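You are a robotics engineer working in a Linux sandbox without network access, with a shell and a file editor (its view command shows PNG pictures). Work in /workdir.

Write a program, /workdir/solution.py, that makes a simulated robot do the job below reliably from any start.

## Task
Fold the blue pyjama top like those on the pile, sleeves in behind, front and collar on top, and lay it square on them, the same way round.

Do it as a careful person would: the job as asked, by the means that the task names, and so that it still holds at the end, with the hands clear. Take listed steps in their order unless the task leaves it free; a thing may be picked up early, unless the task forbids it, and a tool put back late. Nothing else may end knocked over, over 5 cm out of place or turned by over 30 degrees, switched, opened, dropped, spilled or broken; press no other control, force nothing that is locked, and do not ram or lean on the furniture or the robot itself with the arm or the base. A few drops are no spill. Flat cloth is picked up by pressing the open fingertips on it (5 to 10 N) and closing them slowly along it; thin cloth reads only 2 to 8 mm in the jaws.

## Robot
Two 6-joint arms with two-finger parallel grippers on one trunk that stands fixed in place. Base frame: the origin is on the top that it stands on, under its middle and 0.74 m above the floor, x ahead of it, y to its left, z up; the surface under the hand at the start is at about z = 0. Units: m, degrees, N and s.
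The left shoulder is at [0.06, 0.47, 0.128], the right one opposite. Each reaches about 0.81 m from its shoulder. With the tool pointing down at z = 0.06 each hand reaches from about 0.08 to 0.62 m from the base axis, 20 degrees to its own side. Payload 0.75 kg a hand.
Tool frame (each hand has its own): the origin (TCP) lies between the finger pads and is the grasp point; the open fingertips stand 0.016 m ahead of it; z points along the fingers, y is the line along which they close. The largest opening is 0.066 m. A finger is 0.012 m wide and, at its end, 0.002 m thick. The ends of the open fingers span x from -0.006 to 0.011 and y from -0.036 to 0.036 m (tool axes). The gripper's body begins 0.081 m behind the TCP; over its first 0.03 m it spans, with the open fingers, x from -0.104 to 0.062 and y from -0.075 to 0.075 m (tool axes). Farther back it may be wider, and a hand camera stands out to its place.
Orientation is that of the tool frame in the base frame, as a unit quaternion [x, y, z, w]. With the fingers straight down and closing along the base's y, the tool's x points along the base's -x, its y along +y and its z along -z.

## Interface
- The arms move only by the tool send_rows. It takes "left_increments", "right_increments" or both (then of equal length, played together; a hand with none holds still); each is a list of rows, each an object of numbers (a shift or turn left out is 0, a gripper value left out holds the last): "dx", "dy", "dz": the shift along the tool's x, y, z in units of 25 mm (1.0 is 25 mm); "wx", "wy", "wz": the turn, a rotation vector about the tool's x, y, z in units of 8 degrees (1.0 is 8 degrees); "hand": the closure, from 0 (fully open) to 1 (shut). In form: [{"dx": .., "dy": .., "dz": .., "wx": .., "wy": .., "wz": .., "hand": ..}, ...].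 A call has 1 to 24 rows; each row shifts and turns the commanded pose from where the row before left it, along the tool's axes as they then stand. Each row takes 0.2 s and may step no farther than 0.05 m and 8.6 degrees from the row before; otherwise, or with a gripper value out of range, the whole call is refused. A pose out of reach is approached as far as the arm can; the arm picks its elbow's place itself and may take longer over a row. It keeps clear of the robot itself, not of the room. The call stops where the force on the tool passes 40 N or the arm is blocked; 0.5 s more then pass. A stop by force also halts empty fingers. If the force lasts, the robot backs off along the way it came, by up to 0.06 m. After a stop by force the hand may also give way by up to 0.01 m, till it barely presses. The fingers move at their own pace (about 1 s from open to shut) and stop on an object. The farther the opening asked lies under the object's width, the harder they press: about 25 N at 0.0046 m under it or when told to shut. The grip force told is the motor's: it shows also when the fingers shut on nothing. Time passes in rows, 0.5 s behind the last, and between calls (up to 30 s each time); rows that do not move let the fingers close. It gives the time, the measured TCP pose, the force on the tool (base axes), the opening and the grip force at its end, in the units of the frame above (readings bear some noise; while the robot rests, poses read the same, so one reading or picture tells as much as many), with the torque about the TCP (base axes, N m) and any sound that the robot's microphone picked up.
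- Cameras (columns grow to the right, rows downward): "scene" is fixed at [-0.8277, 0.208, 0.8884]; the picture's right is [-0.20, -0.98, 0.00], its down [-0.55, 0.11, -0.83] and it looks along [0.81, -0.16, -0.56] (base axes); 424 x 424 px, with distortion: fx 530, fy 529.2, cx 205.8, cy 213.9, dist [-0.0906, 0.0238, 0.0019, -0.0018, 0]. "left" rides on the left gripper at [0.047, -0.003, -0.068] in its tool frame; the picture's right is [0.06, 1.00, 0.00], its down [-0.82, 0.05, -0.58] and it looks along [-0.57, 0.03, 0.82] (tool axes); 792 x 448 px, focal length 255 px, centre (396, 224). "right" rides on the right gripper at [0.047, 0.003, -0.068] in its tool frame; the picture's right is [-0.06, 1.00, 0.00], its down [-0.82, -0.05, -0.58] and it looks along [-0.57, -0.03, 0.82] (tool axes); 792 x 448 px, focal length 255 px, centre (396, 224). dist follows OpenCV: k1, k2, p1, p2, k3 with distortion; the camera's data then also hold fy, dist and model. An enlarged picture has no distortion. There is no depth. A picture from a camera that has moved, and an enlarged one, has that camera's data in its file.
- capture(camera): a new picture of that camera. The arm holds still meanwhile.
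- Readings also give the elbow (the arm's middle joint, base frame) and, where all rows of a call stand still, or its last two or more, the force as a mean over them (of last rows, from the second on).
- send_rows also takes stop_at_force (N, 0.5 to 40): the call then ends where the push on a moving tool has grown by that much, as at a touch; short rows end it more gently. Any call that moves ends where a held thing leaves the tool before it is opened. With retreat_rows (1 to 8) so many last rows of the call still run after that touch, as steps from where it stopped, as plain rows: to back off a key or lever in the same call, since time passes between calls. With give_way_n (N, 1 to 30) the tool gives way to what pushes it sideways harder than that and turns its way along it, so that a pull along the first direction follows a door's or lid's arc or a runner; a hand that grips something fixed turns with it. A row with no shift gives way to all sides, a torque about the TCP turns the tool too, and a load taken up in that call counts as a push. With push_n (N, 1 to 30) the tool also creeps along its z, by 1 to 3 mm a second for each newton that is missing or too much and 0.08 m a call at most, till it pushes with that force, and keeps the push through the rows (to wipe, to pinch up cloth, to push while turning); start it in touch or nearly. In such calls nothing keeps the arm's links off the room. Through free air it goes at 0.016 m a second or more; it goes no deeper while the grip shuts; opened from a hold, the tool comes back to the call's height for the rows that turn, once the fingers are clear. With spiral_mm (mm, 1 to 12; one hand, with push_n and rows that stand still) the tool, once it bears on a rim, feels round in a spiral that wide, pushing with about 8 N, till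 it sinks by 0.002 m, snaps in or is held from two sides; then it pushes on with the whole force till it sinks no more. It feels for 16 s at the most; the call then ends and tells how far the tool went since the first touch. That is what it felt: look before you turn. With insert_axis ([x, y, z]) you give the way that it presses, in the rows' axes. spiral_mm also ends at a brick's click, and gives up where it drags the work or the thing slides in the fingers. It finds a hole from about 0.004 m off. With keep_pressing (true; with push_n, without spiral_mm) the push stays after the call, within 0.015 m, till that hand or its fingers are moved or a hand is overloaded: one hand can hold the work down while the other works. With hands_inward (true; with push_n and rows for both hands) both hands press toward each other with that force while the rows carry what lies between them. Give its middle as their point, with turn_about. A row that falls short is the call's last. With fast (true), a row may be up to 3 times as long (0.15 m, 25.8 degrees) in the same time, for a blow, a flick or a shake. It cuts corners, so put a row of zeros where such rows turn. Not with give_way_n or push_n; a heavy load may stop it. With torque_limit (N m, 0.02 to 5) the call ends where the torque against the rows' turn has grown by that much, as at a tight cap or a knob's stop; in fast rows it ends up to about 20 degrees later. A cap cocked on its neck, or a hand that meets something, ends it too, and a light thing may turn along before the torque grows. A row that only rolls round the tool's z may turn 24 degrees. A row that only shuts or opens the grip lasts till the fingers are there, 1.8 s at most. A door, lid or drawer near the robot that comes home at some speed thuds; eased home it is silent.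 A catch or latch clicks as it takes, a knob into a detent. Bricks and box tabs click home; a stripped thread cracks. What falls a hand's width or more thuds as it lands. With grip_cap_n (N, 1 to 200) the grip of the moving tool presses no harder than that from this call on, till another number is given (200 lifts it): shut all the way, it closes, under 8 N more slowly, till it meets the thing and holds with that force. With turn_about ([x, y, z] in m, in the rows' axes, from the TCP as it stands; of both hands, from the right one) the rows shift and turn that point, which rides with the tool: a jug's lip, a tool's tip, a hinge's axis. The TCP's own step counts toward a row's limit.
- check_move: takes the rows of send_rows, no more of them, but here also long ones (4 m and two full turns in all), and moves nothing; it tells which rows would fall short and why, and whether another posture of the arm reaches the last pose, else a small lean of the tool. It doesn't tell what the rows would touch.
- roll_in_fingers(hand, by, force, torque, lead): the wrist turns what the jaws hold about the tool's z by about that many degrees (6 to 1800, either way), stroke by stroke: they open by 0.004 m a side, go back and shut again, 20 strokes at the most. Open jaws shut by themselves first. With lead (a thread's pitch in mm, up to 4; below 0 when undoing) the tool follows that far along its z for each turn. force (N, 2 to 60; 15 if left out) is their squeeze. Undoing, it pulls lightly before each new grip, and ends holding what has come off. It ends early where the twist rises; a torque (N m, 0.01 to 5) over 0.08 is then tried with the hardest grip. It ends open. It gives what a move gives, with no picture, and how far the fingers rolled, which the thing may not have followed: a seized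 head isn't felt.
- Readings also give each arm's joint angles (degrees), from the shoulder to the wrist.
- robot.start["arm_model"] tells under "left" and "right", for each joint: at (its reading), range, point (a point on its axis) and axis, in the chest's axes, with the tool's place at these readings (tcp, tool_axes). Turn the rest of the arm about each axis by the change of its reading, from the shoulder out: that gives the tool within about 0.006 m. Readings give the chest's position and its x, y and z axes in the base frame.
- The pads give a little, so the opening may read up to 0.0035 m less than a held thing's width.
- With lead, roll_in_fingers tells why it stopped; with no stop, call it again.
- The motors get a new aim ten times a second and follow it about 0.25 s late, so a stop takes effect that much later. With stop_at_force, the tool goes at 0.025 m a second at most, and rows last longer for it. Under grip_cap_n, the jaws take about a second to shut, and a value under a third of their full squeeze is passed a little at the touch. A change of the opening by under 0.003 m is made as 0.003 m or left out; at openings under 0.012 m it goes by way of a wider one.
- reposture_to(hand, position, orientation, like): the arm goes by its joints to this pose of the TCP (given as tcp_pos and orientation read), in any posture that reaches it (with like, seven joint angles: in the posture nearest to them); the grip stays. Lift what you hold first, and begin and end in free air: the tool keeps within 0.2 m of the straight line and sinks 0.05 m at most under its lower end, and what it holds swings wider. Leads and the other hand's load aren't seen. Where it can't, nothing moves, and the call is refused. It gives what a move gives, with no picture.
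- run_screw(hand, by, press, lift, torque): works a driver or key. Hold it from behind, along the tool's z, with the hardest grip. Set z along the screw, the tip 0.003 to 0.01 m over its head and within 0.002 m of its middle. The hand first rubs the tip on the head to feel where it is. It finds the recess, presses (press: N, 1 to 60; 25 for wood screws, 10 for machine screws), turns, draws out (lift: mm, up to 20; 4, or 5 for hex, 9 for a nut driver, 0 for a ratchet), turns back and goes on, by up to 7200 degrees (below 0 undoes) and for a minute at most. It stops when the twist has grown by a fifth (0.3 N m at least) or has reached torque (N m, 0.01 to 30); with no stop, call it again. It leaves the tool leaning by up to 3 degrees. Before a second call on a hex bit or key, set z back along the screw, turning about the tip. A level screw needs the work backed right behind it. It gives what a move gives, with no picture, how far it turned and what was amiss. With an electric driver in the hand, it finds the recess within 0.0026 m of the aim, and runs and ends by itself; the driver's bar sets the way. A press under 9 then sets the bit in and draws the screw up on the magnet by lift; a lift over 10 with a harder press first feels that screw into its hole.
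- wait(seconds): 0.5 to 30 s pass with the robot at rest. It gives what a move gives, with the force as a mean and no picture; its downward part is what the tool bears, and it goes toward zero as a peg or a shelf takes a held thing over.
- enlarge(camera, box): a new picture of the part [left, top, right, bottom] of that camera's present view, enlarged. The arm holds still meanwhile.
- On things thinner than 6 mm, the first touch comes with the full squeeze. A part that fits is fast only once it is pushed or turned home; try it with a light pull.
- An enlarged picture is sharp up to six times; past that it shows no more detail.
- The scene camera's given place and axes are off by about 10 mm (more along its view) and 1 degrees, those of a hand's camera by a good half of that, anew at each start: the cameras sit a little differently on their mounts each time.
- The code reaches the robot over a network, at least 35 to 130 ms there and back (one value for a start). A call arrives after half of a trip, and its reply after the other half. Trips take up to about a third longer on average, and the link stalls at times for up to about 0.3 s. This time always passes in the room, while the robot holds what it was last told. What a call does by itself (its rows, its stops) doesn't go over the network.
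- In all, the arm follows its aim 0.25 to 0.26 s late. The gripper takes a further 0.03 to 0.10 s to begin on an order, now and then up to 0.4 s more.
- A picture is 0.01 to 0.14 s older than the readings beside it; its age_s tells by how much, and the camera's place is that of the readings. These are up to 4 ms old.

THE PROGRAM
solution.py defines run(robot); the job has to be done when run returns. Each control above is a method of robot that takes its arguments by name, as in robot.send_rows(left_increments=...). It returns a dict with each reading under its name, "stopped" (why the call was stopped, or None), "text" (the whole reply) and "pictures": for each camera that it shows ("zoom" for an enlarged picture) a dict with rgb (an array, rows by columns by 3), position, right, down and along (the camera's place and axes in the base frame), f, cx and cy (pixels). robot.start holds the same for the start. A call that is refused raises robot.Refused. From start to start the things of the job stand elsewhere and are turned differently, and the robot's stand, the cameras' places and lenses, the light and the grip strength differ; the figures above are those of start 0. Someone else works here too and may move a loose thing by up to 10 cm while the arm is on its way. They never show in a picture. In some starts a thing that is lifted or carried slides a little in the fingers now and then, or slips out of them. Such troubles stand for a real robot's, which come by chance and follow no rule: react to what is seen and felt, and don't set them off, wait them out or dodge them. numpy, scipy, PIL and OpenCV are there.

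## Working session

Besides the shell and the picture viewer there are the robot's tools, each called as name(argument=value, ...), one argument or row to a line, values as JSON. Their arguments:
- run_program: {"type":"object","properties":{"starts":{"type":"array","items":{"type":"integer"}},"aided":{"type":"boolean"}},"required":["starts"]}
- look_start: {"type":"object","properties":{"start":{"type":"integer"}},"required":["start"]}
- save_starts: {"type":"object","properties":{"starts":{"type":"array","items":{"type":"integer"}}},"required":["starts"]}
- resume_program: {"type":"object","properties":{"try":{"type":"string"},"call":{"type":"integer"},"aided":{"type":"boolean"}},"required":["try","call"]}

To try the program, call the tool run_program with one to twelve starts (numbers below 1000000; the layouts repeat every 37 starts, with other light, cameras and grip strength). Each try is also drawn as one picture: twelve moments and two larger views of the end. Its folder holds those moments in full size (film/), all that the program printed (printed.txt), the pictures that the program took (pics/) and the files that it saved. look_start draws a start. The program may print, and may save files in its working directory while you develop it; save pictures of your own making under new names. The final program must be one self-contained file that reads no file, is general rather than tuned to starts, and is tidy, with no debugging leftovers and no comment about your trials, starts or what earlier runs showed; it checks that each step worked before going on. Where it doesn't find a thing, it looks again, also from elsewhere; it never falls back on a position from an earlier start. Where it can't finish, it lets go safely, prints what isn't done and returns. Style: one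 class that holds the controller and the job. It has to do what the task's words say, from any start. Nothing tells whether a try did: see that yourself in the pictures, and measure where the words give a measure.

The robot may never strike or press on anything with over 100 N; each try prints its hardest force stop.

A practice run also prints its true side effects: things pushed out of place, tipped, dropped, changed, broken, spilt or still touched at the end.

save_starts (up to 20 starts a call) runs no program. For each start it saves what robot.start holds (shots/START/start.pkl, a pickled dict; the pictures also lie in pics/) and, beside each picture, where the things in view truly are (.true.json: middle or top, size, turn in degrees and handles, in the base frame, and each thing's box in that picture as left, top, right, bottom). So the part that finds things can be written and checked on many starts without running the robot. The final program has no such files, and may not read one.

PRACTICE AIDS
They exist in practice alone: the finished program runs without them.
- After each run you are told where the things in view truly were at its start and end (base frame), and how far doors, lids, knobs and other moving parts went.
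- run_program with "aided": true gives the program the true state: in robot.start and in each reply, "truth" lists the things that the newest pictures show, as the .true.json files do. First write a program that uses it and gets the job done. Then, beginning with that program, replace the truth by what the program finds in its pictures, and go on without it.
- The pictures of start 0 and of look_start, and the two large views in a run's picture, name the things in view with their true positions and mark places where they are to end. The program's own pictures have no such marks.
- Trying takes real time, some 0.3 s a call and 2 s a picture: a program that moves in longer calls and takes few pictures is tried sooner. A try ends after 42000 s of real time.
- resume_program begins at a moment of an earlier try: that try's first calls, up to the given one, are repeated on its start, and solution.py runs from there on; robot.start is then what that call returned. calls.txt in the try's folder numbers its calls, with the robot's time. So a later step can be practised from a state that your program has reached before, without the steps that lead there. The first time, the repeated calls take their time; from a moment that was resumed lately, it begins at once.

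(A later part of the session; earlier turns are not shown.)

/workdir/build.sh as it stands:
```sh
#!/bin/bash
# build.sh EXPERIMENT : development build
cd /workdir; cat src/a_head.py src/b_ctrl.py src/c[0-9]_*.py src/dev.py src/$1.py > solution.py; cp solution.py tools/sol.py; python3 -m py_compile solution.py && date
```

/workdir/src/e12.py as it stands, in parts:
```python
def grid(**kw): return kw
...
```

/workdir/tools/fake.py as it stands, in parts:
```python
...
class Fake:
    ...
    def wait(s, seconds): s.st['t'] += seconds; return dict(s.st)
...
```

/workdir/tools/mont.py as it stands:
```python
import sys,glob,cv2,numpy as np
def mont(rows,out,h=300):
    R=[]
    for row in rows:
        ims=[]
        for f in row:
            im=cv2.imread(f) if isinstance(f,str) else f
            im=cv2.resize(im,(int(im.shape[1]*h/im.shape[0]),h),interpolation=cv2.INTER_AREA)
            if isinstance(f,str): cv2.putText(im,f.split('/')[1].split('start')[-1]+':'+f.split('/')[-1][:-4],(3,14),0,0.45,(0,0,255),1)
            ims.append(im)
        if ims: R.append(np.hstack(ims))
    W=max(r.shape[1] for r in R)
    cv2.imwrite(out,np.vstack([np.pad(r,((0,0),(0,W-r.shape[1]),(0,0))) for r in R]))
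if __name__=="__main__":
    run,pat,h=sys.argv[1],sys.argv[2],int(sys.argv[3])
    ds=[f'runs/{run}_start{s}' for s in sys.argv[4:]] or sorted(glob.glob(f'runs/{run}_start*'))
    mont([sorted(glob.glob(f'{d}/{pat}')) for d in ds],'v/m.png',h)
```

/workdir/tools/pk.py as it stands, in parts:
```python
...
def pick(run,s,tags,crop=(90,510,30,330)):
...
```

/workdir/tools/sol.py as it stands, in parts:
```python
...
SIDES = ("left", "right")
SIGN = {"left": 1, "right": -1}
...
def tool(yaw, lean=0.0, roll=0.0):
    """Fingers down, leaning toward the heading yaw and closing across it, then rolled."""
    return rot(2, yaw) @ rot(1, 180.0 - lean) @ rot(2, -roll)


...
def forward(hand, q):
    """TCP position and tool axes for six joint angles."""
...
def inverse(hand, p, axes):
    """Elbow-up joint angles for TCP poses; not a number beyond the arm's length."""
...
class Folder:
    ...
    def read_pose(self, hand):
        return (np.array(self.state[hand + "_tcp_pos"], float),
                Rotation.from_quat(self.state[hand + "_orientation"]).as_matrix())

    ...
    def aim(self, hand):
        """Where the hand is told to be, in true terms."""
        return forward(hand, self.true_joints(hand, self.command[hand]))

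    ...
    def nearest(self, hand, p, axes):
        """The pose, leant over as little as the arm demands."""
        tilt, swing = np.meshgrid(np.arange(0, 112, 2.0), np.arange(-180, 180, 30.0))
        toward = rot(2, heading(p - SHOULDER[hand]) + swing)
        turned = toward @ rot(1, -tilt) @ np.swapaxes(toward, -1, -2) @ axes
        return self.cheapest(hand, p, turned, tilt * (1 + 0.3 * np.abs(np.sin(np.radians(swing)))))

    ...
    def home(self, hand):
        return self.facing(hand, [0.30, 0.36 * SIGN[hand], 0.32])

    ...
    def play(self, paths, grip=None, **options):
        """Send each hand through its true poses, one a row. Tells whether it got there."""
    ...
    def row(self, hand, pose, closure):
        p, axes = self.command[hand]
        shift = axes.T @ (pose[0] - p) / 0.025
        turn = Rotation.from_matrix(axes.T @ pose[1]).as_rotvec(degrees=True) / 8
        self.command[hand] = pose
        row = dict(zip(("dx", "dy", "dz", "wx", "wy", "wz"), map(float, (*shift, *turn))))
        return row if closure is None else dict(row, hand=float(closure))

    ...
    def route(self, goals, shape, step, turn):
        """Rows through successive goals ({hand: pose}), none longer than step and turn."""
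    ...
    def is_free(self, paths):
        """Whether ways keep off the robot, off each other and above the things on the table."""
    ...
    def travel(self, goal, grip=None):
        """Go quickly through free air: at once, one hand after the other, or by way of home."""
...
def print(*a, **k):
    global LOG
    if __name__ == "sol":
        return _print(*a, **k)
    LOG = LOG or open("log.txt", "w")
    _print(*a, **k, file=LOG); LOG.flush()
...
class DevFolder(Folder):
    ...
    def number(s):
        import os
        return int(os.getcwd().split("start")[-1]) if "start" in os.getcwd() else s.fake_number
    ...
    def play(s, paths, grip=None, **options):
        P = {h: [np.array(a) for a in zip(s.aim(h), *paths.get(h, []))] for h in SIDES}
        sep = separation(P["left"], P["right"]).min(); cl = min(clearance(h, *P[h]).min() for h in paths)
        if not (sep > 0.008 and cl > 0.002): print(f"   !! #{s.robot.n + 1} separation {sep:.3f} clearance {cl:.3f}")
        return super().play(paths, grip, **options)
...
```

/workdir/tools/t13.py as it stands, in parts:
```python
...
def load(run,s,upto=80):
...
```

View /workdir/v/m.png

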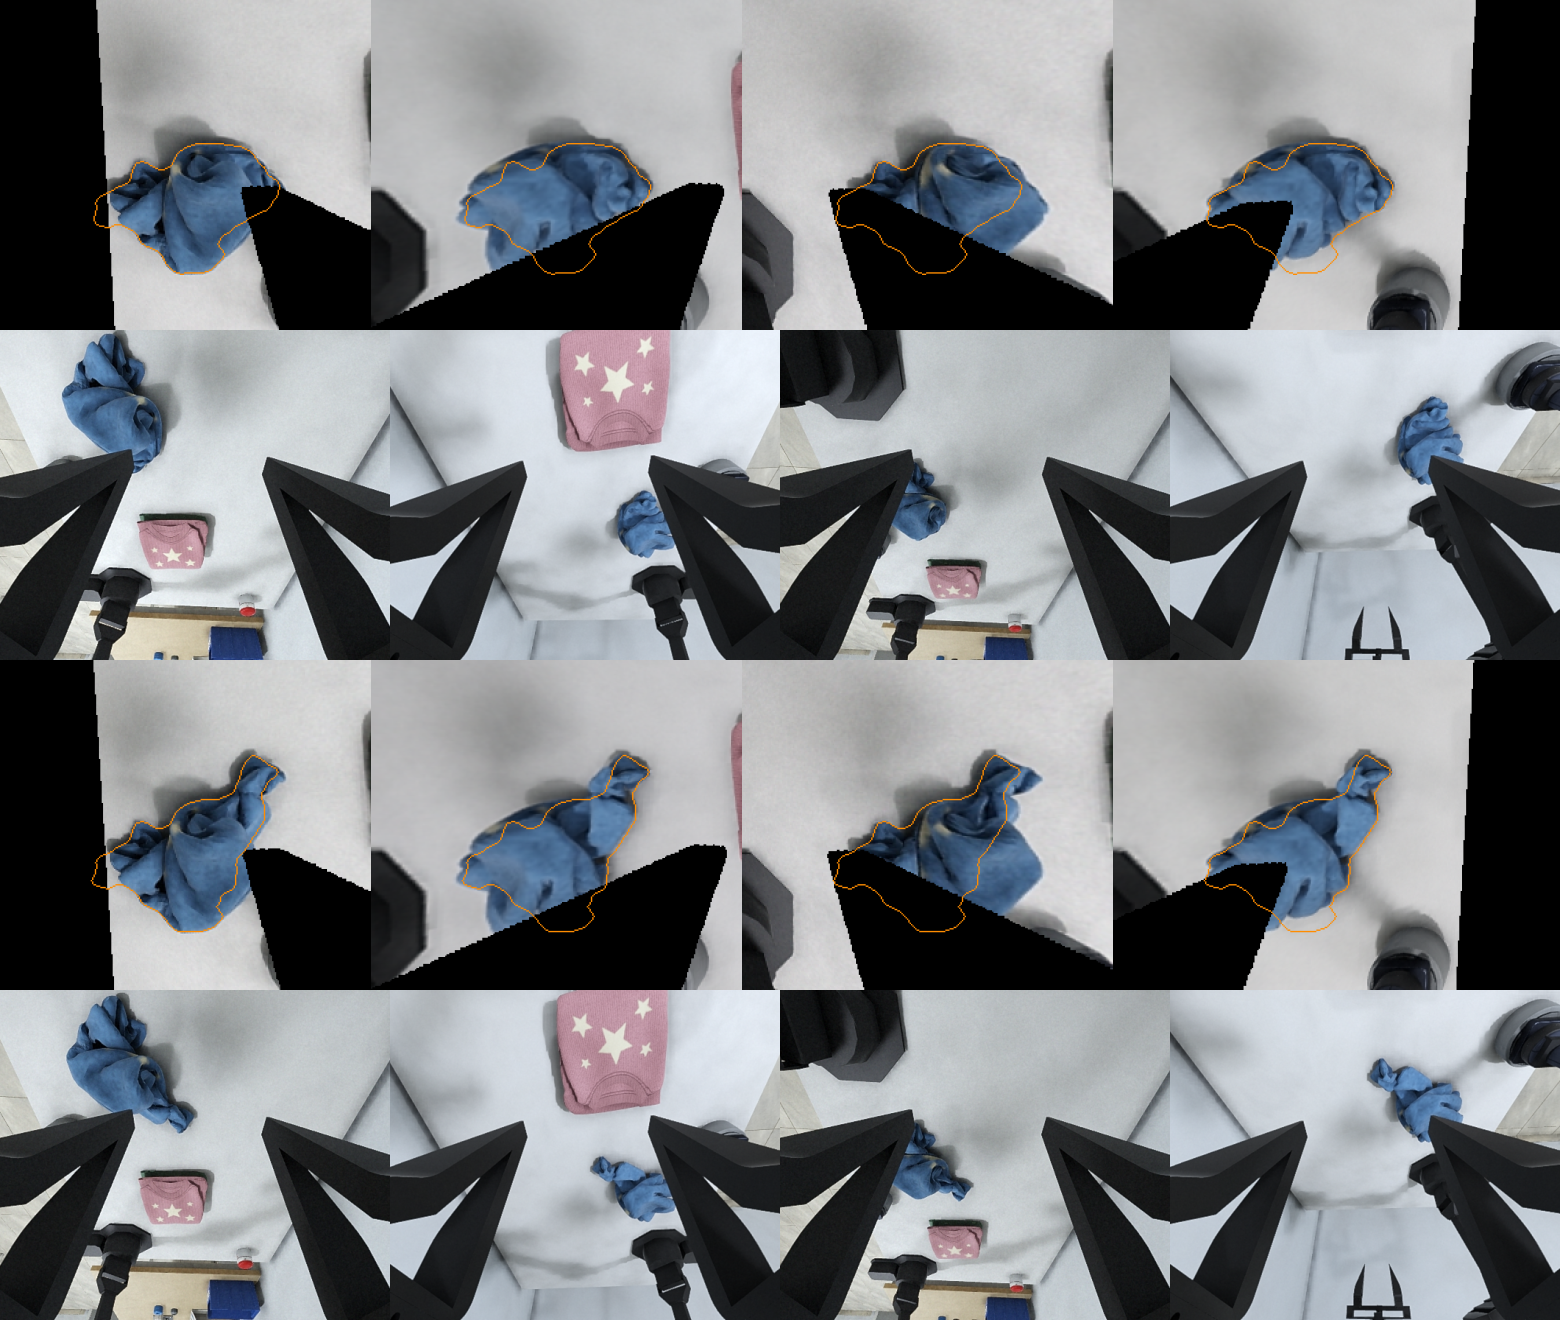

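```bash
cd /workdir && python3 - <<'E'
import sys,glob; sys.path.insert(0,'tools')
from pk import *
ims=[pick('017',s,['end'])[0] for s in (155,163,152,162,179,149,158)]
mont([[ims[0],ims[1]],[ims[2],ims[3]],[ims[4],ims[5]],[ims[6]]],'v/m.png',270)
E
for s in 155 163 152 162 179; do grep "in pile\|RESULT" runs/017_start$s/log.txt | cut -c1-200; done
```

```text
      in pile: hands [[-38, -7], [-37, 155]] cuffs/shoulders/neck [[-101, 51], [-15, -19], [-30, 128], [-65, 168], [-54, 170]] z [54, 271, 544, 345, 515]
      in pile: hands [[68, -16], [69, 143]] cuffs/shoulders/neck [[-105, 48], [117, -18], [77, 124], [39, 150], [55, 164]] z [51, 133, 407, 203, 374]
      in pile: hands [[-109, -89], [-110, 69]] cuffs/shoulders/neck [[-102, 47], [51, -63], [-109, 50], [-116, 49], [-133, 86]] z [46, 59, 206, 46, 173]
      in pile: hands [[-10, -86], [-15, 68]] cuffs/shoulders/neck [[-102, 46], [50, -69], [-16, 46], [-115, 52], [-40, 81]] z [45, 62, 146, 40, 108]
      in pile: hands [[104, -82], [102, 70]] cuffs/shoulders/neck [[-105, 46], [49, -62], [81, 56], [-106, 50], [26, 91]] z [49, 53, 54, 69, 62]
RESULT corners [[-122, 50], [-64, -103], [107, -98], [114, 98]] own [[-105, 46], [49, -62], [78, 57], [-107, 51], [26, 90]] centre [[3, -14]] 0.063 top 0.095 open 0.25 pile [   0.264    0.211 -175.   
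RESULT corners [[-29, -126], [98, -96], [113, 98], [-123, 51]] own [[-108, 46], [46, -62], [78, 57], [-110, 51], [26, 91]] centre [[2, -14]] 0.062 top 0.095 open 0.25 pile [  0.311   0.376 113.   ] [ 
      in pile: hands [[-46, -8], [-41, 157]] cuffs/shoulders/neck [[-87, 66], [26, 14], [-29, 133], [-63, 136], [-72, 166]] z [68, 273, 548, 340, 505]
      in pile: hands [[68, -15], [66, 135]] cuffs/shoulders/neck [[-61, 55], [146, 0], [80, 117], [63, 102], [57, 150]] z [58, 133, 397, 189, 351]
      in pile: hands [[-113, -86], [-112, 66]] cuffs/shoulders/neck [[-61, 56], [60, -68], [-103, 50], [-86, 47], [-124, 90]] z [56, 55, 212, 53, 171]
      in pile: hands [[-13, -84], [-17, 65]] cuffs/shoulders/neck [[-61, 56], [57, -73], [-6, 49], [-86, 46], [-32, 86]] z [57, 54, 150, 53, 112]
      in pile: hands [[103, -80], [97, 65]] cuffs/shoulders/neck [[-61, 56], [57, -73], [83, 59], [-85, 45], [27, 90]] z [56, 53, 54, 55, 59]
RESULT corners [[-76, 84], [-57, -103], [120, -93], [108, 100]] own [[-61, 56], [57, -73], [82, 59], [-85, 45], [26, 89]] centre [[14, -15]] 0.065 top 0.099 open 0.23 pile [   0.258    0.193 -179.   ]
RESULT corners [[-60, -102], [116, -101], [114, 95], [-73, 79]] own [[-59, 53], [56, -78], [91, 53], [-83, 43], [33, 85]] centre [[16, -20]] 0.063 top 0.099 open 0.23 pile [  0.327   0.289 122.   ] [ 
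      in pile: hands [[-43, -6], [-33, 153]] cuffs/shoulders/neck [[-112, 2], [11, 41], [-29, 132], [-76, 158], [-61, 173]] z [58, 266, 539, 341, 509]
      in pile: hands [[71, -18], [72, 140]] cuffs/shoulders/neck [[-102, 8], [131, 22], [78, 118], [39, 131], [53, 158]] z [46, 136, 405, 201, 367]
      in pile: hands [[-109, -87], [-106, 68]] cuffs/shoulders/neck [[-102, 10], [45, -13], [-108, 48], [-88, 66], [-135, 89]] z [44, 59, 205, 54, 170]
      in pile: hands [[-17, -83], [-17, 66]] cuffs/shoulders/neck [[-101, 10], [44, -13], [-23, 47], [-89, 68], [-57, 88]] z [44, 59, 128, 55, 102]
      in pile: hands [[101, -82], [99, 67]] cuffs/shoulders/neck [[-103, 10], [48, -14], [71, 53], [-85, 67], [25, 91]] z [44, 54, 53, 55, 59]
RESULT corners [[-87, 90], [-63, -104], [113, -98], [104, 108]] own [[-103, 10], [47, -14], [71, 54], [-85, 67], [24, 91]] centre [[6, -10]] 0.065 top 0.095 open 0.24 pile [   0.261    0.198 -171.   ]
      in pile: hands [[-55, -6], [-42, 165]] cuffs/shoulders/neck [[-96, 79], [-8, -10], [-14, 119], [-66, 122], [-51, 157]] z [58, 280, 553, 327, 492]
      in pile: hands [[60, -12], [65, 146]] cuffs/shoulders/neck [[-102, 70], [110, -16], [98, 110], [44, 107], [59, 146]] z [47, 143, 404, 178, 343]
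      in pile: hands [[-120, -85], [-118, 77]] cuffs/shoulders/neck [[-102, 69], [36, -71], [-84, 37], [-65, 44], [-123, 73]] z [46, 57, 213, 60, 150]
      in pile: hands [[-31, -83], [-28, 73]] cuffs/shoulders/neck [[-102, 69], [36, -73], [-2, 36], [-65, 44], [-76, 66]] z [45, 56, 123, 60, 88]
      in pile: hands [[88, -79], [91, 76]] cuffs/shoulders/neck [[-102, 69], [37, -71], [71, 49], [-64, 44], [-3, 82]] z [46, 56, 53, 58, 68]
RESULT corners [[-89, 97], [-85, -82], [108, -92], [106, 105]] own [[-102, 69], [36, -72], [71, 49], [-64, 44], [-3, 81]] centre [[-6, -9]] 0.066 top 0.103 open 0.24 pile [   0.241    0.206 -179.   ] 
      in pile: hands [[-46, -15], [-45, 154]] cuffs/shoulders/neck [[-107, 56], [-65, -14], [-23, 130], [-65, 171], [-77, 153]] z [53, 252, 554, 353, 520]
      in pile: hands [[68, -23], [59, 133]] cuffs/shoulders/neck [[-110, 61], [28, -27], [79, 109], [33, 117], [45, 143]] z [36, 124, 397, 190, 359]
      in pile: hands [[-111, -87], [-113, 73]] cuffs/shoulders/neck [[-108, 62], [-8, -57], [-100, 50], [-69, 64], [-132, 84]] z [34, 54, 206, 60, 171]
      in pile: hands [[-20, -83], [-27, 74]] cuffs/shoulders/neck [[-105, 60], [-8, -57], [-28, 54], [-69, 64], [-73, 89]] z [32, 54, 138, 58, 111]
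      in pile: hands [[97, -80], [92, 76]] cuffs/shoulders/neck [[-110, 61], [-4, -57], [66, 59], [-65, 61], [15, 90]] z [35, 53, 59, 58, 62]
RESULT corners [[-105, 73], [-74, -118], [106, -87], [106, 104]] own [[-109, 61], [-4, -57], [62, 59], [-65, 61], [14, 89]] centre [[-2, -9]] 0.065 top 0.102 open 0.24 pile [   0.251    0.202 -173.   
RESULT corners [[105, -92], [101, 102], [-105, 70], [-72, -118]] own [[-110, 61], [0, -57], [70, 57], [-61, 61], [20, 89]] centre [[2, -9]] 0.064 top 0.101 open 0.25 pile [ 0.219  0.233 59.   ] [ 0.20
```

View /workdir/v/m.png

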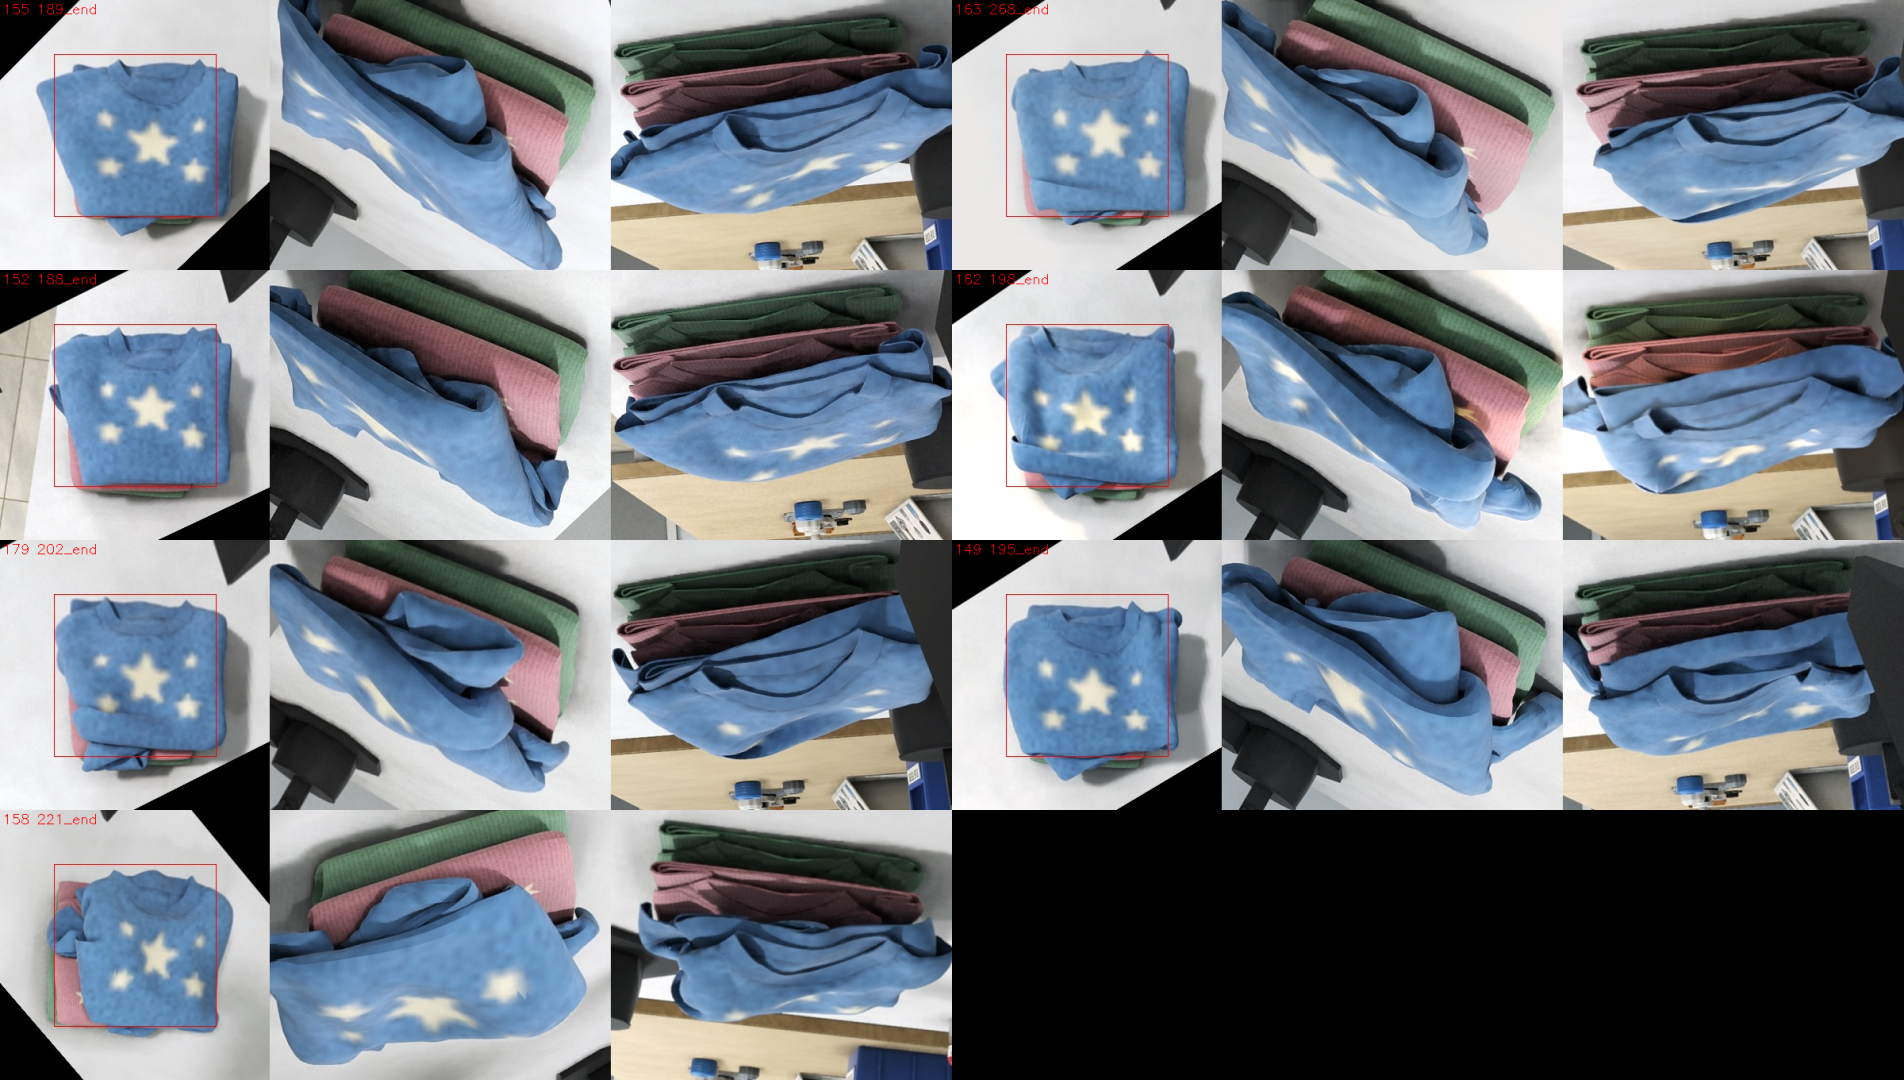

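```bash
cd /workdir && cat > src/e15.py <<'E'
def experiment(f):
    rec = []; orig = f.follow
    def follow(hands):
        for h in hands:
            if isinstance(hands, dict) and f._rows.get(h):
                rec.append((h, f.robot.t, np.array([inverse(h, *p) for p in f._rows[h]]), inverse(h, *f.read_pose(h)), f.state[h + "_joint angles"], f._fast)); f._rows[h] = f._rows[h][-1:]
        return orig(hands)
    f.follow = follow; f._rows = {h: [f.command[h]] for h in SIDES}; row = f.row; f._fast = False
    def row2(h, pose, c): f._rows[h].append(pose); return row(h, pose, c)
    f.row = row2
    rnd = np.random.default_rng(f.number()); waits = []
    f.travel({h: f.home(h) for h in SIDES}, 0.0)
    for k in range(40):
        goal = {}
        for h in SIDES:
            while True:
                p = rnd.uniform([0.15, 0.12, 0.17], [0.44, 0.45, 0.58]) * [1, SIGN[h], 1]
                if k % 4: p = np.clip(f.aim(h)[0] + rnd.uniform(-1, 1, 3) * [0.12, 0.12, 0.12], [0.15, 0.12 if h == "left" else -0.45, 0.17], [0.44, 0.45 if h == "left" else -0.12, 0.58])
                try: goal[h] = f.nearest(h, p, tool(rnd.uniform(-15, 15), rnd.uniform(-10, 10))); break
                except GiveUp: pass
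        paths = f.route([goal], f.straight, 0.025, 7.5)
        if not f.is_free(paths): continue
        f.play(paths)
        if k % 3 == 0:
            f.state = f.robot.wait(seconds=1.0); waits.append([(inverse(h, *f.read_pose(h)) - rec[-2 + i][3]) for i, h in enumerate(SIDES)])
    pickle.dump((rec, waits), open("track.pkl", "wb"))
E
./build.sh e15
```

```text
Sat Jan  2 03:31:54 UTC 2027
```

run_program(
  starts=[186,187,189,194,200,205],
  aided=true,
)

```text
start 186: the program ran to its end; ended at 107 s after 55 calls; force stops 0; side effects: none; picture: runs/021_start186/film.png
truly, at the start (base frame, m): blue pyjama top middle [0.333, -0.177, 0.028], its own corners (two of the hem, then the upper outer ends) [[0.315, -0.271, 0.004], [0.288, -0.063, 0.002], [0.341, -0.161, 0.001], [0.356, -0.173, 0.001]], the middle of its top edge [0.262, -0.15, 0.002], 16% lying open; folded pink pyjama top middle [0.292, 0.268, 0.039], turned 69.0 degrees; folded green pyjama top middle [0.278, 0.261, 0.013], turned 66.0 degrees
truly, at the end (base frame, m): blue pyjama top middle [0.333, -0.177, 0.028], its own corners (two of the hem, then the upper outer ends) [[0.315, -0.271, 0.004], [0.288, -0.063, 0.002], [0.341, -0.161, 0.001], [0.356, -0.173, 0.001]], the middle of its top edge [0.262, -0.15, 0.002], 16% lying open; folded pink pyjama top middle [0.292, 0.268, 0.039], turned 69.0 degrees; folded green pyjama top middle [0.278, 0.261, 0.013], turned 66.0 degrees

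start 187: the program ran to its end; ended at 107 s after 55 calls; force stops 0; side effects: none; picture: runs/021_start187/film.png
truly, at the start (base frame, m): blue pyjama top middle [0.185, -0.129, 0.028], its own corners (two of the hem, then the upper outer ends) [[0.204, -0.223, 0.004], [0.101, -0.04, 0.002], [0.187, -0.112, 0.001], [0.205, -0.117, 0.001]], the middle of its top edge [0.109, -0.13, 0.002], 15% lying open; folded pink pyjama top middle [0.228, 0.276, 0.039], turned 74.0 degrees; folded green pyjama top middle [0.215, 0.268, 0.013], turned 71.0 degrees
truly, at the end (base frame, m): blue pyjama top middle [0.185, -0.129, 0.028], its own corners (two of the hem, then the upper outer ends) [[0.204, -0.223, 0.004], [0.101, -0.04, 0.002], [0.187, -0.112, 0.001], [0.205, -0.117, 0.001]], the middle of its top edge [0.109, -0.13, 0.002], 15% lying open

start 189: the program ran to its end; ended at 111 s after 55 calls; force stops 0; side effects: none; picture: runs/021_start189/film.png
truly, at the start (base frame, m): blue pyjama top middle [0.194, -0.155, 0.028], its own corners (two of the hem, then the upper outer ends) [[0.165, -0.246, 0.004], [0.163, -0.036, 0.002], [0.203, -0.14, 0.001], [0.217, -0.154, 0.001]], the middle of its top edge [0.127, -0.119, 0.002], 15% lying open; folded pink pyjama top middle [0.132, 0.214, 0.039], turned 82.0 degrees; folded green pyjama top middle [0.122, 0.203, 0.013], turned 79.0 degrees
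truly, at the end (base frame, m): blue pyjama top middle [0.194, -0.155, 0.028], its own corners (two of the hem, then the upper outer ends) [[0.165, -0.246, 0.004], [0.163, -0.036, 0.002], [0.203, -0.14, 0.001], [0.217, -0.154, 0.001]], the middle of its top edge [0.127, -0.119, 0.002], 15% lying open; folded pink pyjama top middle [0.132, 0.214, 0.039], turned 82.0 degrees; folded green pyjama top middle [0.122, 0.203, 0.013], turned 79.0 degrees

start 194: the program ran to its end; ended at 108 s after 55 calls; force stops 0; side effects: none; picture: runs/021_start194/film.png
truly, at the start (base frame, m): blue pyjama top middle [0.273, -0.069, 0.028], its own corners (two of the hem, then the upper outer ends) [[0.263, -0.164, 0.004], [0.219, 0.041, 0.002], [0.279, -0.053, 0.001], [0.296, -0.063, 0.001]], the middle of its top edge [0.2, -0.048, 0.002], 16% lying open; folded pink pyjama top middle [0.197, 0.237, 0.039], turned 111.0 degrees; folded green pyjama top middle [0.208, 0.217, 0.013], turned 108.0 degrees
truly, at the end (base frame, m): blue pyjama top middle [0.273, -0.069, 0.028], its own corners (two of the hem, then the upper outer ends) [[0.263, -0.164, 0.004], [0.219, 0.041, 0.002], [0.279, -0.053, 0.001], [0.296, -0.063, 0.001]], the middle of its top edge [0.2, -0.048, 0.002], 16% lying open

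start 200: the program ran to its end; ended at 107 s after 55 calls; force stops 0; side effects: none; picture: runs/021_start200/film.png
truly, at the start (base frame, m): blue pyjama top middle [0.308, -0.074, 0.028], its own corners (two of the hem, then the upper outer ends) [[0.263, -0.158, 0.004], [0.3, 0.049, 0.002], [0.321, -0.061, 0.001], [0.332, -0.077, 0.001]], the middle of its top edge [0.25, -0.026, 0.002], 15% lying open; folded pink pyjama top middle [0.324, 0.323, 0.039], turned 122.0 degrees; folded green pyjama top middle [0.33, 0.303, 0.013], turned 119.0 degrees
truly, at the end (base frame, m): blue pyjama top middle [0.308, -0.074, 0.028], its own corners (two of the hem, then the upper outer ends) [[0.263, -0.158, 0.004], [0.3, 0.049, 0.002], [0.321, -0.061, 0.001], [0.332, -0.077, 0.001]], the middle of its top edge [0.25, -0.026, 0.002], 15% lying open

start 205: the program ran to its end; ended at 108 s after 55 calls; force stops 0; side effects: none; picture: runs/021_start205/film.png
truly, at the start (base frame, m): blue pyjama top middle [0.28, -0.152, 0.028], its own corners (two of the hem, then the upper outer ends) [[0.251, -0.243, 0.004], [0.248, -0.034, 0.002], [0.289, -0.137, 0.001], [0.303, -0.151, 0.001]], the middle of its top edge [0.213, -0.117, 0.002], 16% lying open; folded pink pyjama top middle [0.334, 0.342, 0.039], turned 113.0 degrees; folded green pyjama top middle [0.344, 0.323, 0.013], turned 110.0 degrees
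truly, at the end (base frame, m): blue pyjama top middle [0.28, -0.152, 0.028], its own corners (two of the hem, then the upper outer ends) [[0.251, -0.243, 0.004], [0.248, -0.034, 0.002], [0.289, -0.137, 0.001], [0.303, -0.151, 0.001]], the middle of its top edge [0.213, -0.117, 0.002], 16% lying open; folded pink pyjama top middle [0.334, 0.342, 0.039], turned 113.0 degrees; folded green pyjama top middle [0.344, 0.323, 0.013], turned 110.0 degrees
```

```bash
cd /workdir && python3 - <<'E'
import sys,glob,pickle; sys.path.insert(0,'tools')
from sol import *
import matplotlib; matplotlib.use('Agg'); import matplotlib.pyplot as plt
fig,ax=plt.subplots(4,6,figsize=(19,11))
for i,d in enumerate(sorted(glob.glob('runs/021_*'))):
    rec,waits=pickle.load(open(d+'/track.pkl','rb')); print(d,'wait drift',np.abs(np.array(waits)).mean((0,1)))
    for k,h in enumerate(SIDES):
        R=[r for r in rec if r[0]==h][1:]; E=np.array([r[3]-r[2][-1] for r in R]); D=np.array([r[2][-1]-r[2][max(-4,-len(r[2]))] for r in R]); Q=np.array([r[2][-1] for r in R])
        P=np.array([forward(h,r[3])[0]-forward(h,r[2][-1])[0] for r in R])*1000
        print(h,'pos err mean',P.mean(0).round(1),'rms',P.std(0).round(1),'a',np.median(E*np.sign(D),0).round(2))
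        if i<2:
            for j in range(6): ax[2*i+k,j].scatter(D[:,j],E[:,j],c=Q[:,1]); ax[2*i+k,j].grid()
plt.tight_layout(); plt.savefig('v/m.png',dpi=90)
E
```

```text
Traceback (most recent call last):
  File "<stdin>", line 3, in <module>
ModuleNotFoundError: No module named 'matplotlib'
```

View /workdir/v/m.png

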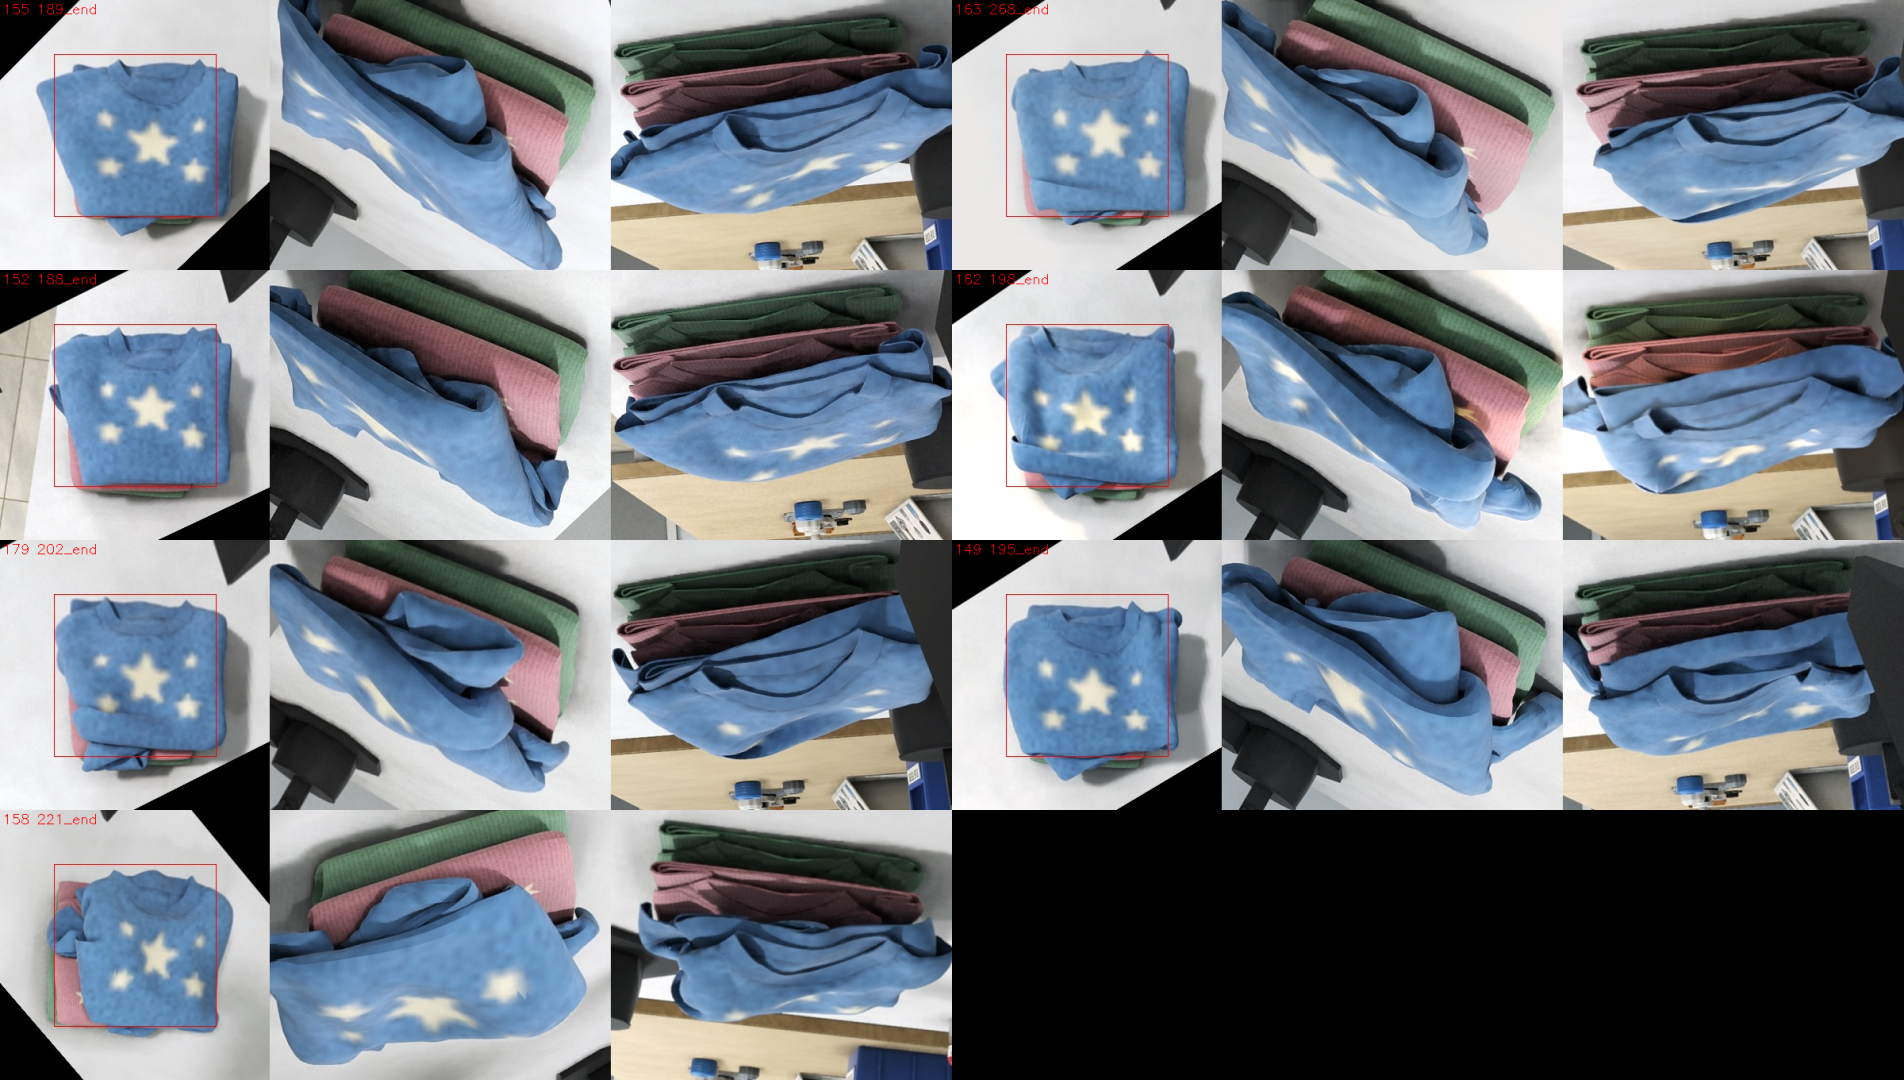

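```bash
cd /workdir && python3 - <<'E'
import sys,glob,pickle; sys.path.insert(0,'tools')
from sol import *
im=np.full((4*250,6*300,3),255,'u1')
for i,d in enumerate(sorted(glob.glob('runs/021_*'))):
    rec,waits=pickle.load(open(d+'/track.pkl','rb')); print(d,'wait drift',np.abs(np.array(waits)).mean((0,1)))
    for k,h in enumerate(SIDES):
        R=[r for r in rec if r[0]==h][1:]; E=np.array([r[3]-r[2][-1] for r in R]); D=np.array([r[2][-1]-r[2][max(-4,-len(r[2]))] for r in R]); Q=np.array([r[2][-1] for r in R])
        P=np.array([forward(h,r[3])[0]-forward(h,r[2][-1])[0] for r in R])*1000
        print(h,'pos err mean',P.mean(0).round(1),'rms',P.std(0).round(1),'a',np.median(E*np.sign(D),0).round(2))
        if i<2:
            for j in range(6):
                cx,cy=300*j+150,250*(2*i+k)+125; cv2.line(im,(cx-140,cy),(cx+140,cy),(0,0,0)); cv2.line(im,(cx,cy-120),(cx,cy+120),(0,0,0))
                for a,b,c in zip(D[:,j],E[:,j],Q[:,1]): cv2.circle(im,(int(cx+np.clip(a*8,-140,140)),int(cy-np.clip(b*60,-120,120))),3,(int(np.clip(128+3*c,0,255)),0,int(np.clip(128-3*c,0,255))),-1)
cv2.imwrite('v/m.png',im)
E
```

```text
runs/021_start186 wait drift [0.138 0.126 0.269 0.129 0.129 0.114]
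left pos err mean [-1.2 -1.1 -1.3] rms [2.8 2.6 5.2] a [ 0.38 -0.68 -0.35 -0.66 -0.26 -0.04]
right pos err mean [-0.4 -0.1 -0.9] rms [2.8 2.3 4.2] a [-0.03 -0.58 -0.55 -0.21 -0.19 -0.16]
runs/021_start187 wait drift [0.161 0.095 0.186 0.145 0.117 0.133]
left pos err mean [-0.9 -0.7 -2.5] rms [2.8 1.7 3.6] a [ 0.03 -0.44 -0.54 -0.35 -0.23 -0.17]
right pos err mean [-0.5  0.4 -1.4] rms [2.8 2.7 4.6] a [-0.1  -0.8  -0.7  -0.17 -0.3  -0.24]
runs/021_start189 wait drift [0.116 0.131 0.259 0.107 0.123 0.078]
left pos err mean [-0.8 -1.2 -2.7] rms [2.5 2.6 4.1] a [ 0.06 -0.64 -0.39 -0.15 -0.36 -0.23]
right pos err mean [ 1.1  1.1 -2.7] rms [3.2 2.5 4. ] a [-0.1  -0.52 -0.49 -0.21 -0.21 -0.14]
runs/021_start194 wait drift [0.126 0.121 0.223 0.074 0.132 0.119]
left pos err mean [-0.7  4.7 -0.6] rms [3.3 3.4 4.1] a [ 0.52 -0.91 -0.39  0.16 -0.37  0.05]
right pos err mean [ 1.4  1.2 -2.6] rms [3.1 2.5 4.2] a [-0.14 -0.58 -0.53 -0.13 -0.34 -0.15]
runs/021_start200 wait drift [0.105 0.086 0.196 0.097 0.109 0.074]
left pos err mean [-0.1  2.7  0.4] rms [2.8 2.8 5. ] a [ 0.03 -0.8  -0.3  -0.16 -0.18 -0.2 ]
right pos err mean [ 0.1 -1.1  0.6] rms [3.6 2.6 4.1] a [-0.01 -0.75 -0.53 -0.15 -0.29 -0.12]
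runs/021_start205 wait drift [0.142 0.154 0.248 0.111 0.155 0.091]
left pos err mean [-0.8  2.9  1. ] rms [3.2 3.1 4.6] a [-0.01 -0.79 -0.53 -0.29 -0.29 -0.09]
right pos err mean [-1.3  1.2 -0.6] rms [2.5 2.8 2.6] a [ 0.03 -0.69 -0.61 -0.23 -0.35 -0.23]
```

View /workdir/v/m.png

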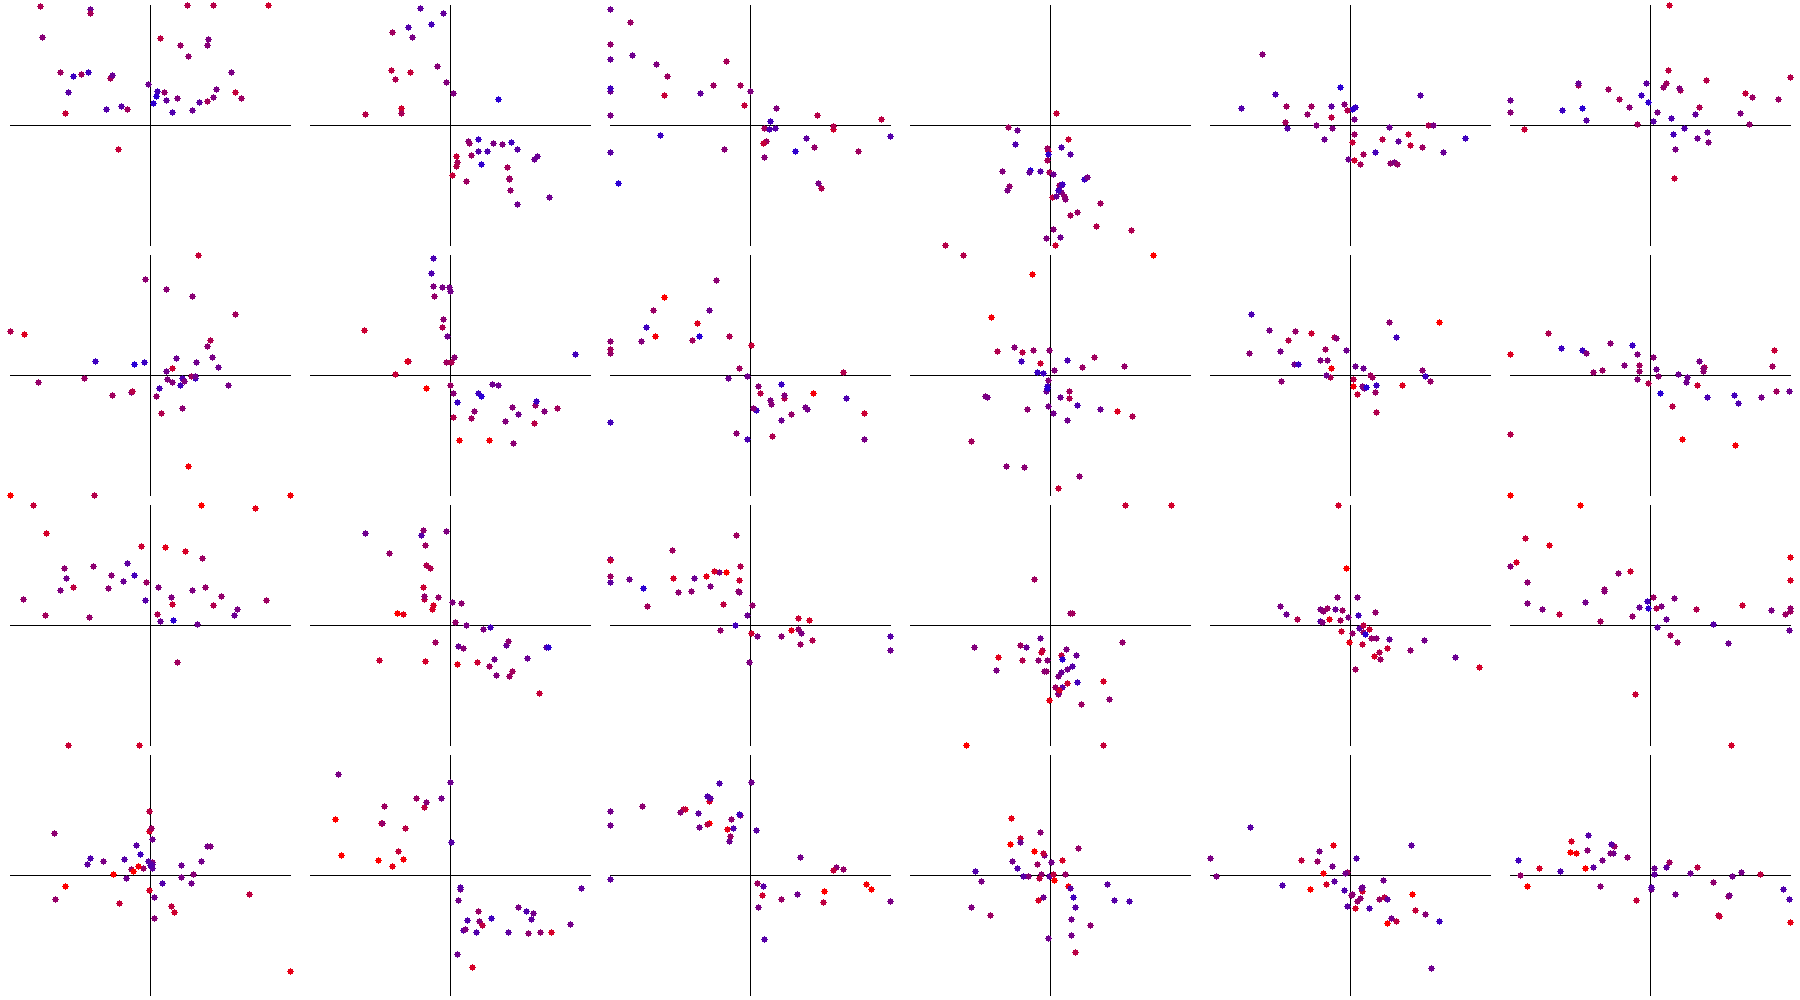

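```bash
cd /workdir && python3 - <<'E'
import sys,glob,pickle; sys.path.insert(0,'tools')
from sol import *
def run(A,show=False):
    out=[]
    for d in sorted(glob.glob('runs/021_*')):
        rec,waits=pickle.load(open(d+'/track.pkl','rb'))
        for h in SIDES:
            R=[r for r in rec if r[0]==h]; q=R[0][2][0].copy(); P=[];P0=[]
            for r in R:
                for c in r[2]: q=np.clip(q,c-A,c+A)
                P.append(forward(h,r[3])[0]-forward(h,q)[0]); P0.append(forward(h,r[3])[0]-forward(h,r[2][-1])[0])
            P=np.array(P[1:])*1000; P0=np.array(P0[1:])*1000; out.append([*np.sqrt((P**2).mean(0)),*P.std(0),*np.abs(P).max(0)])
    return np.mean(out,0).round(1)
for k in (0,0.5,0.75,1,1.25): print(k,run(k*np.array([0,0.65,0.5,0.2,0.28,0.15])))
for a in (0,.3,.6,.9):
  for b in (0,.3,.6): print(a,b,run(np.array([0,a,b,0,0,0])))
E
```

```text
0 [ 3.1  3.2  4.5  2.9  2.6  4.2  7.   7.5 11.7]
0.5 [2.3 2.7 3.5 2.1 2.1 3.  5.8 6.7 9.3]
0.75 [2.  2.5 3.1 1.8 1.9 2.6 5.3 6.6 8.3]
1 [1.9 2.5 3.  1.7 1.9 2.3 5.3 6.5 7.7]
1.25 [2.  2.5 3.  1.8 1.9 2.3 5.5 6.4 7.4]
0 0 [ 3.1  3.2  4.5  2.9  2.6  4.2  7.   7.5 11.7]
0 0.3 [ 3.1  3.1  4.7  2.9  2.6  4.4  7.2  7.6 11.7]
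0 0.6 [ 3.1  3.1  5.3  3.   2.6  5.1  7.6  7.8 12.9]
0.3 0 [2.4 2.8 3.7 2.3 2.2 3.2 5.9 7.  9.6]
0.3 0.3 [2.4 2.7 3.6 2.2 2.1 3.2 5.9 6.9 9.6]
0.3 0.6 [ 2.4  2.7  4.1  2.3  2.2  3.8  6.1  7.  10.8]
0.6 0 [2.  2.6 3.5 1.9 2.  2.9 5.1 6.8 7.9]
0.6 0.3 [2.  2.5 3.  1.8 1.9 2.4 5.  6.9 7.5]
0.6 0.6 [2.  2.6 3.2 1.9 2.  2.7 5.3 6.9 8.7]
0.9 0 [2.2 2.7 4.  2.  2.1 3.4 6.  7.1 8.2]
0.9 0.3 [2.1 2.6 3.2 1.9 2.  2.5 5.8 7.1 6.8]
0.9 0.6 [2.1 2.7 3.  2.  2.1 2.3 5.8 7.  7.2]
```

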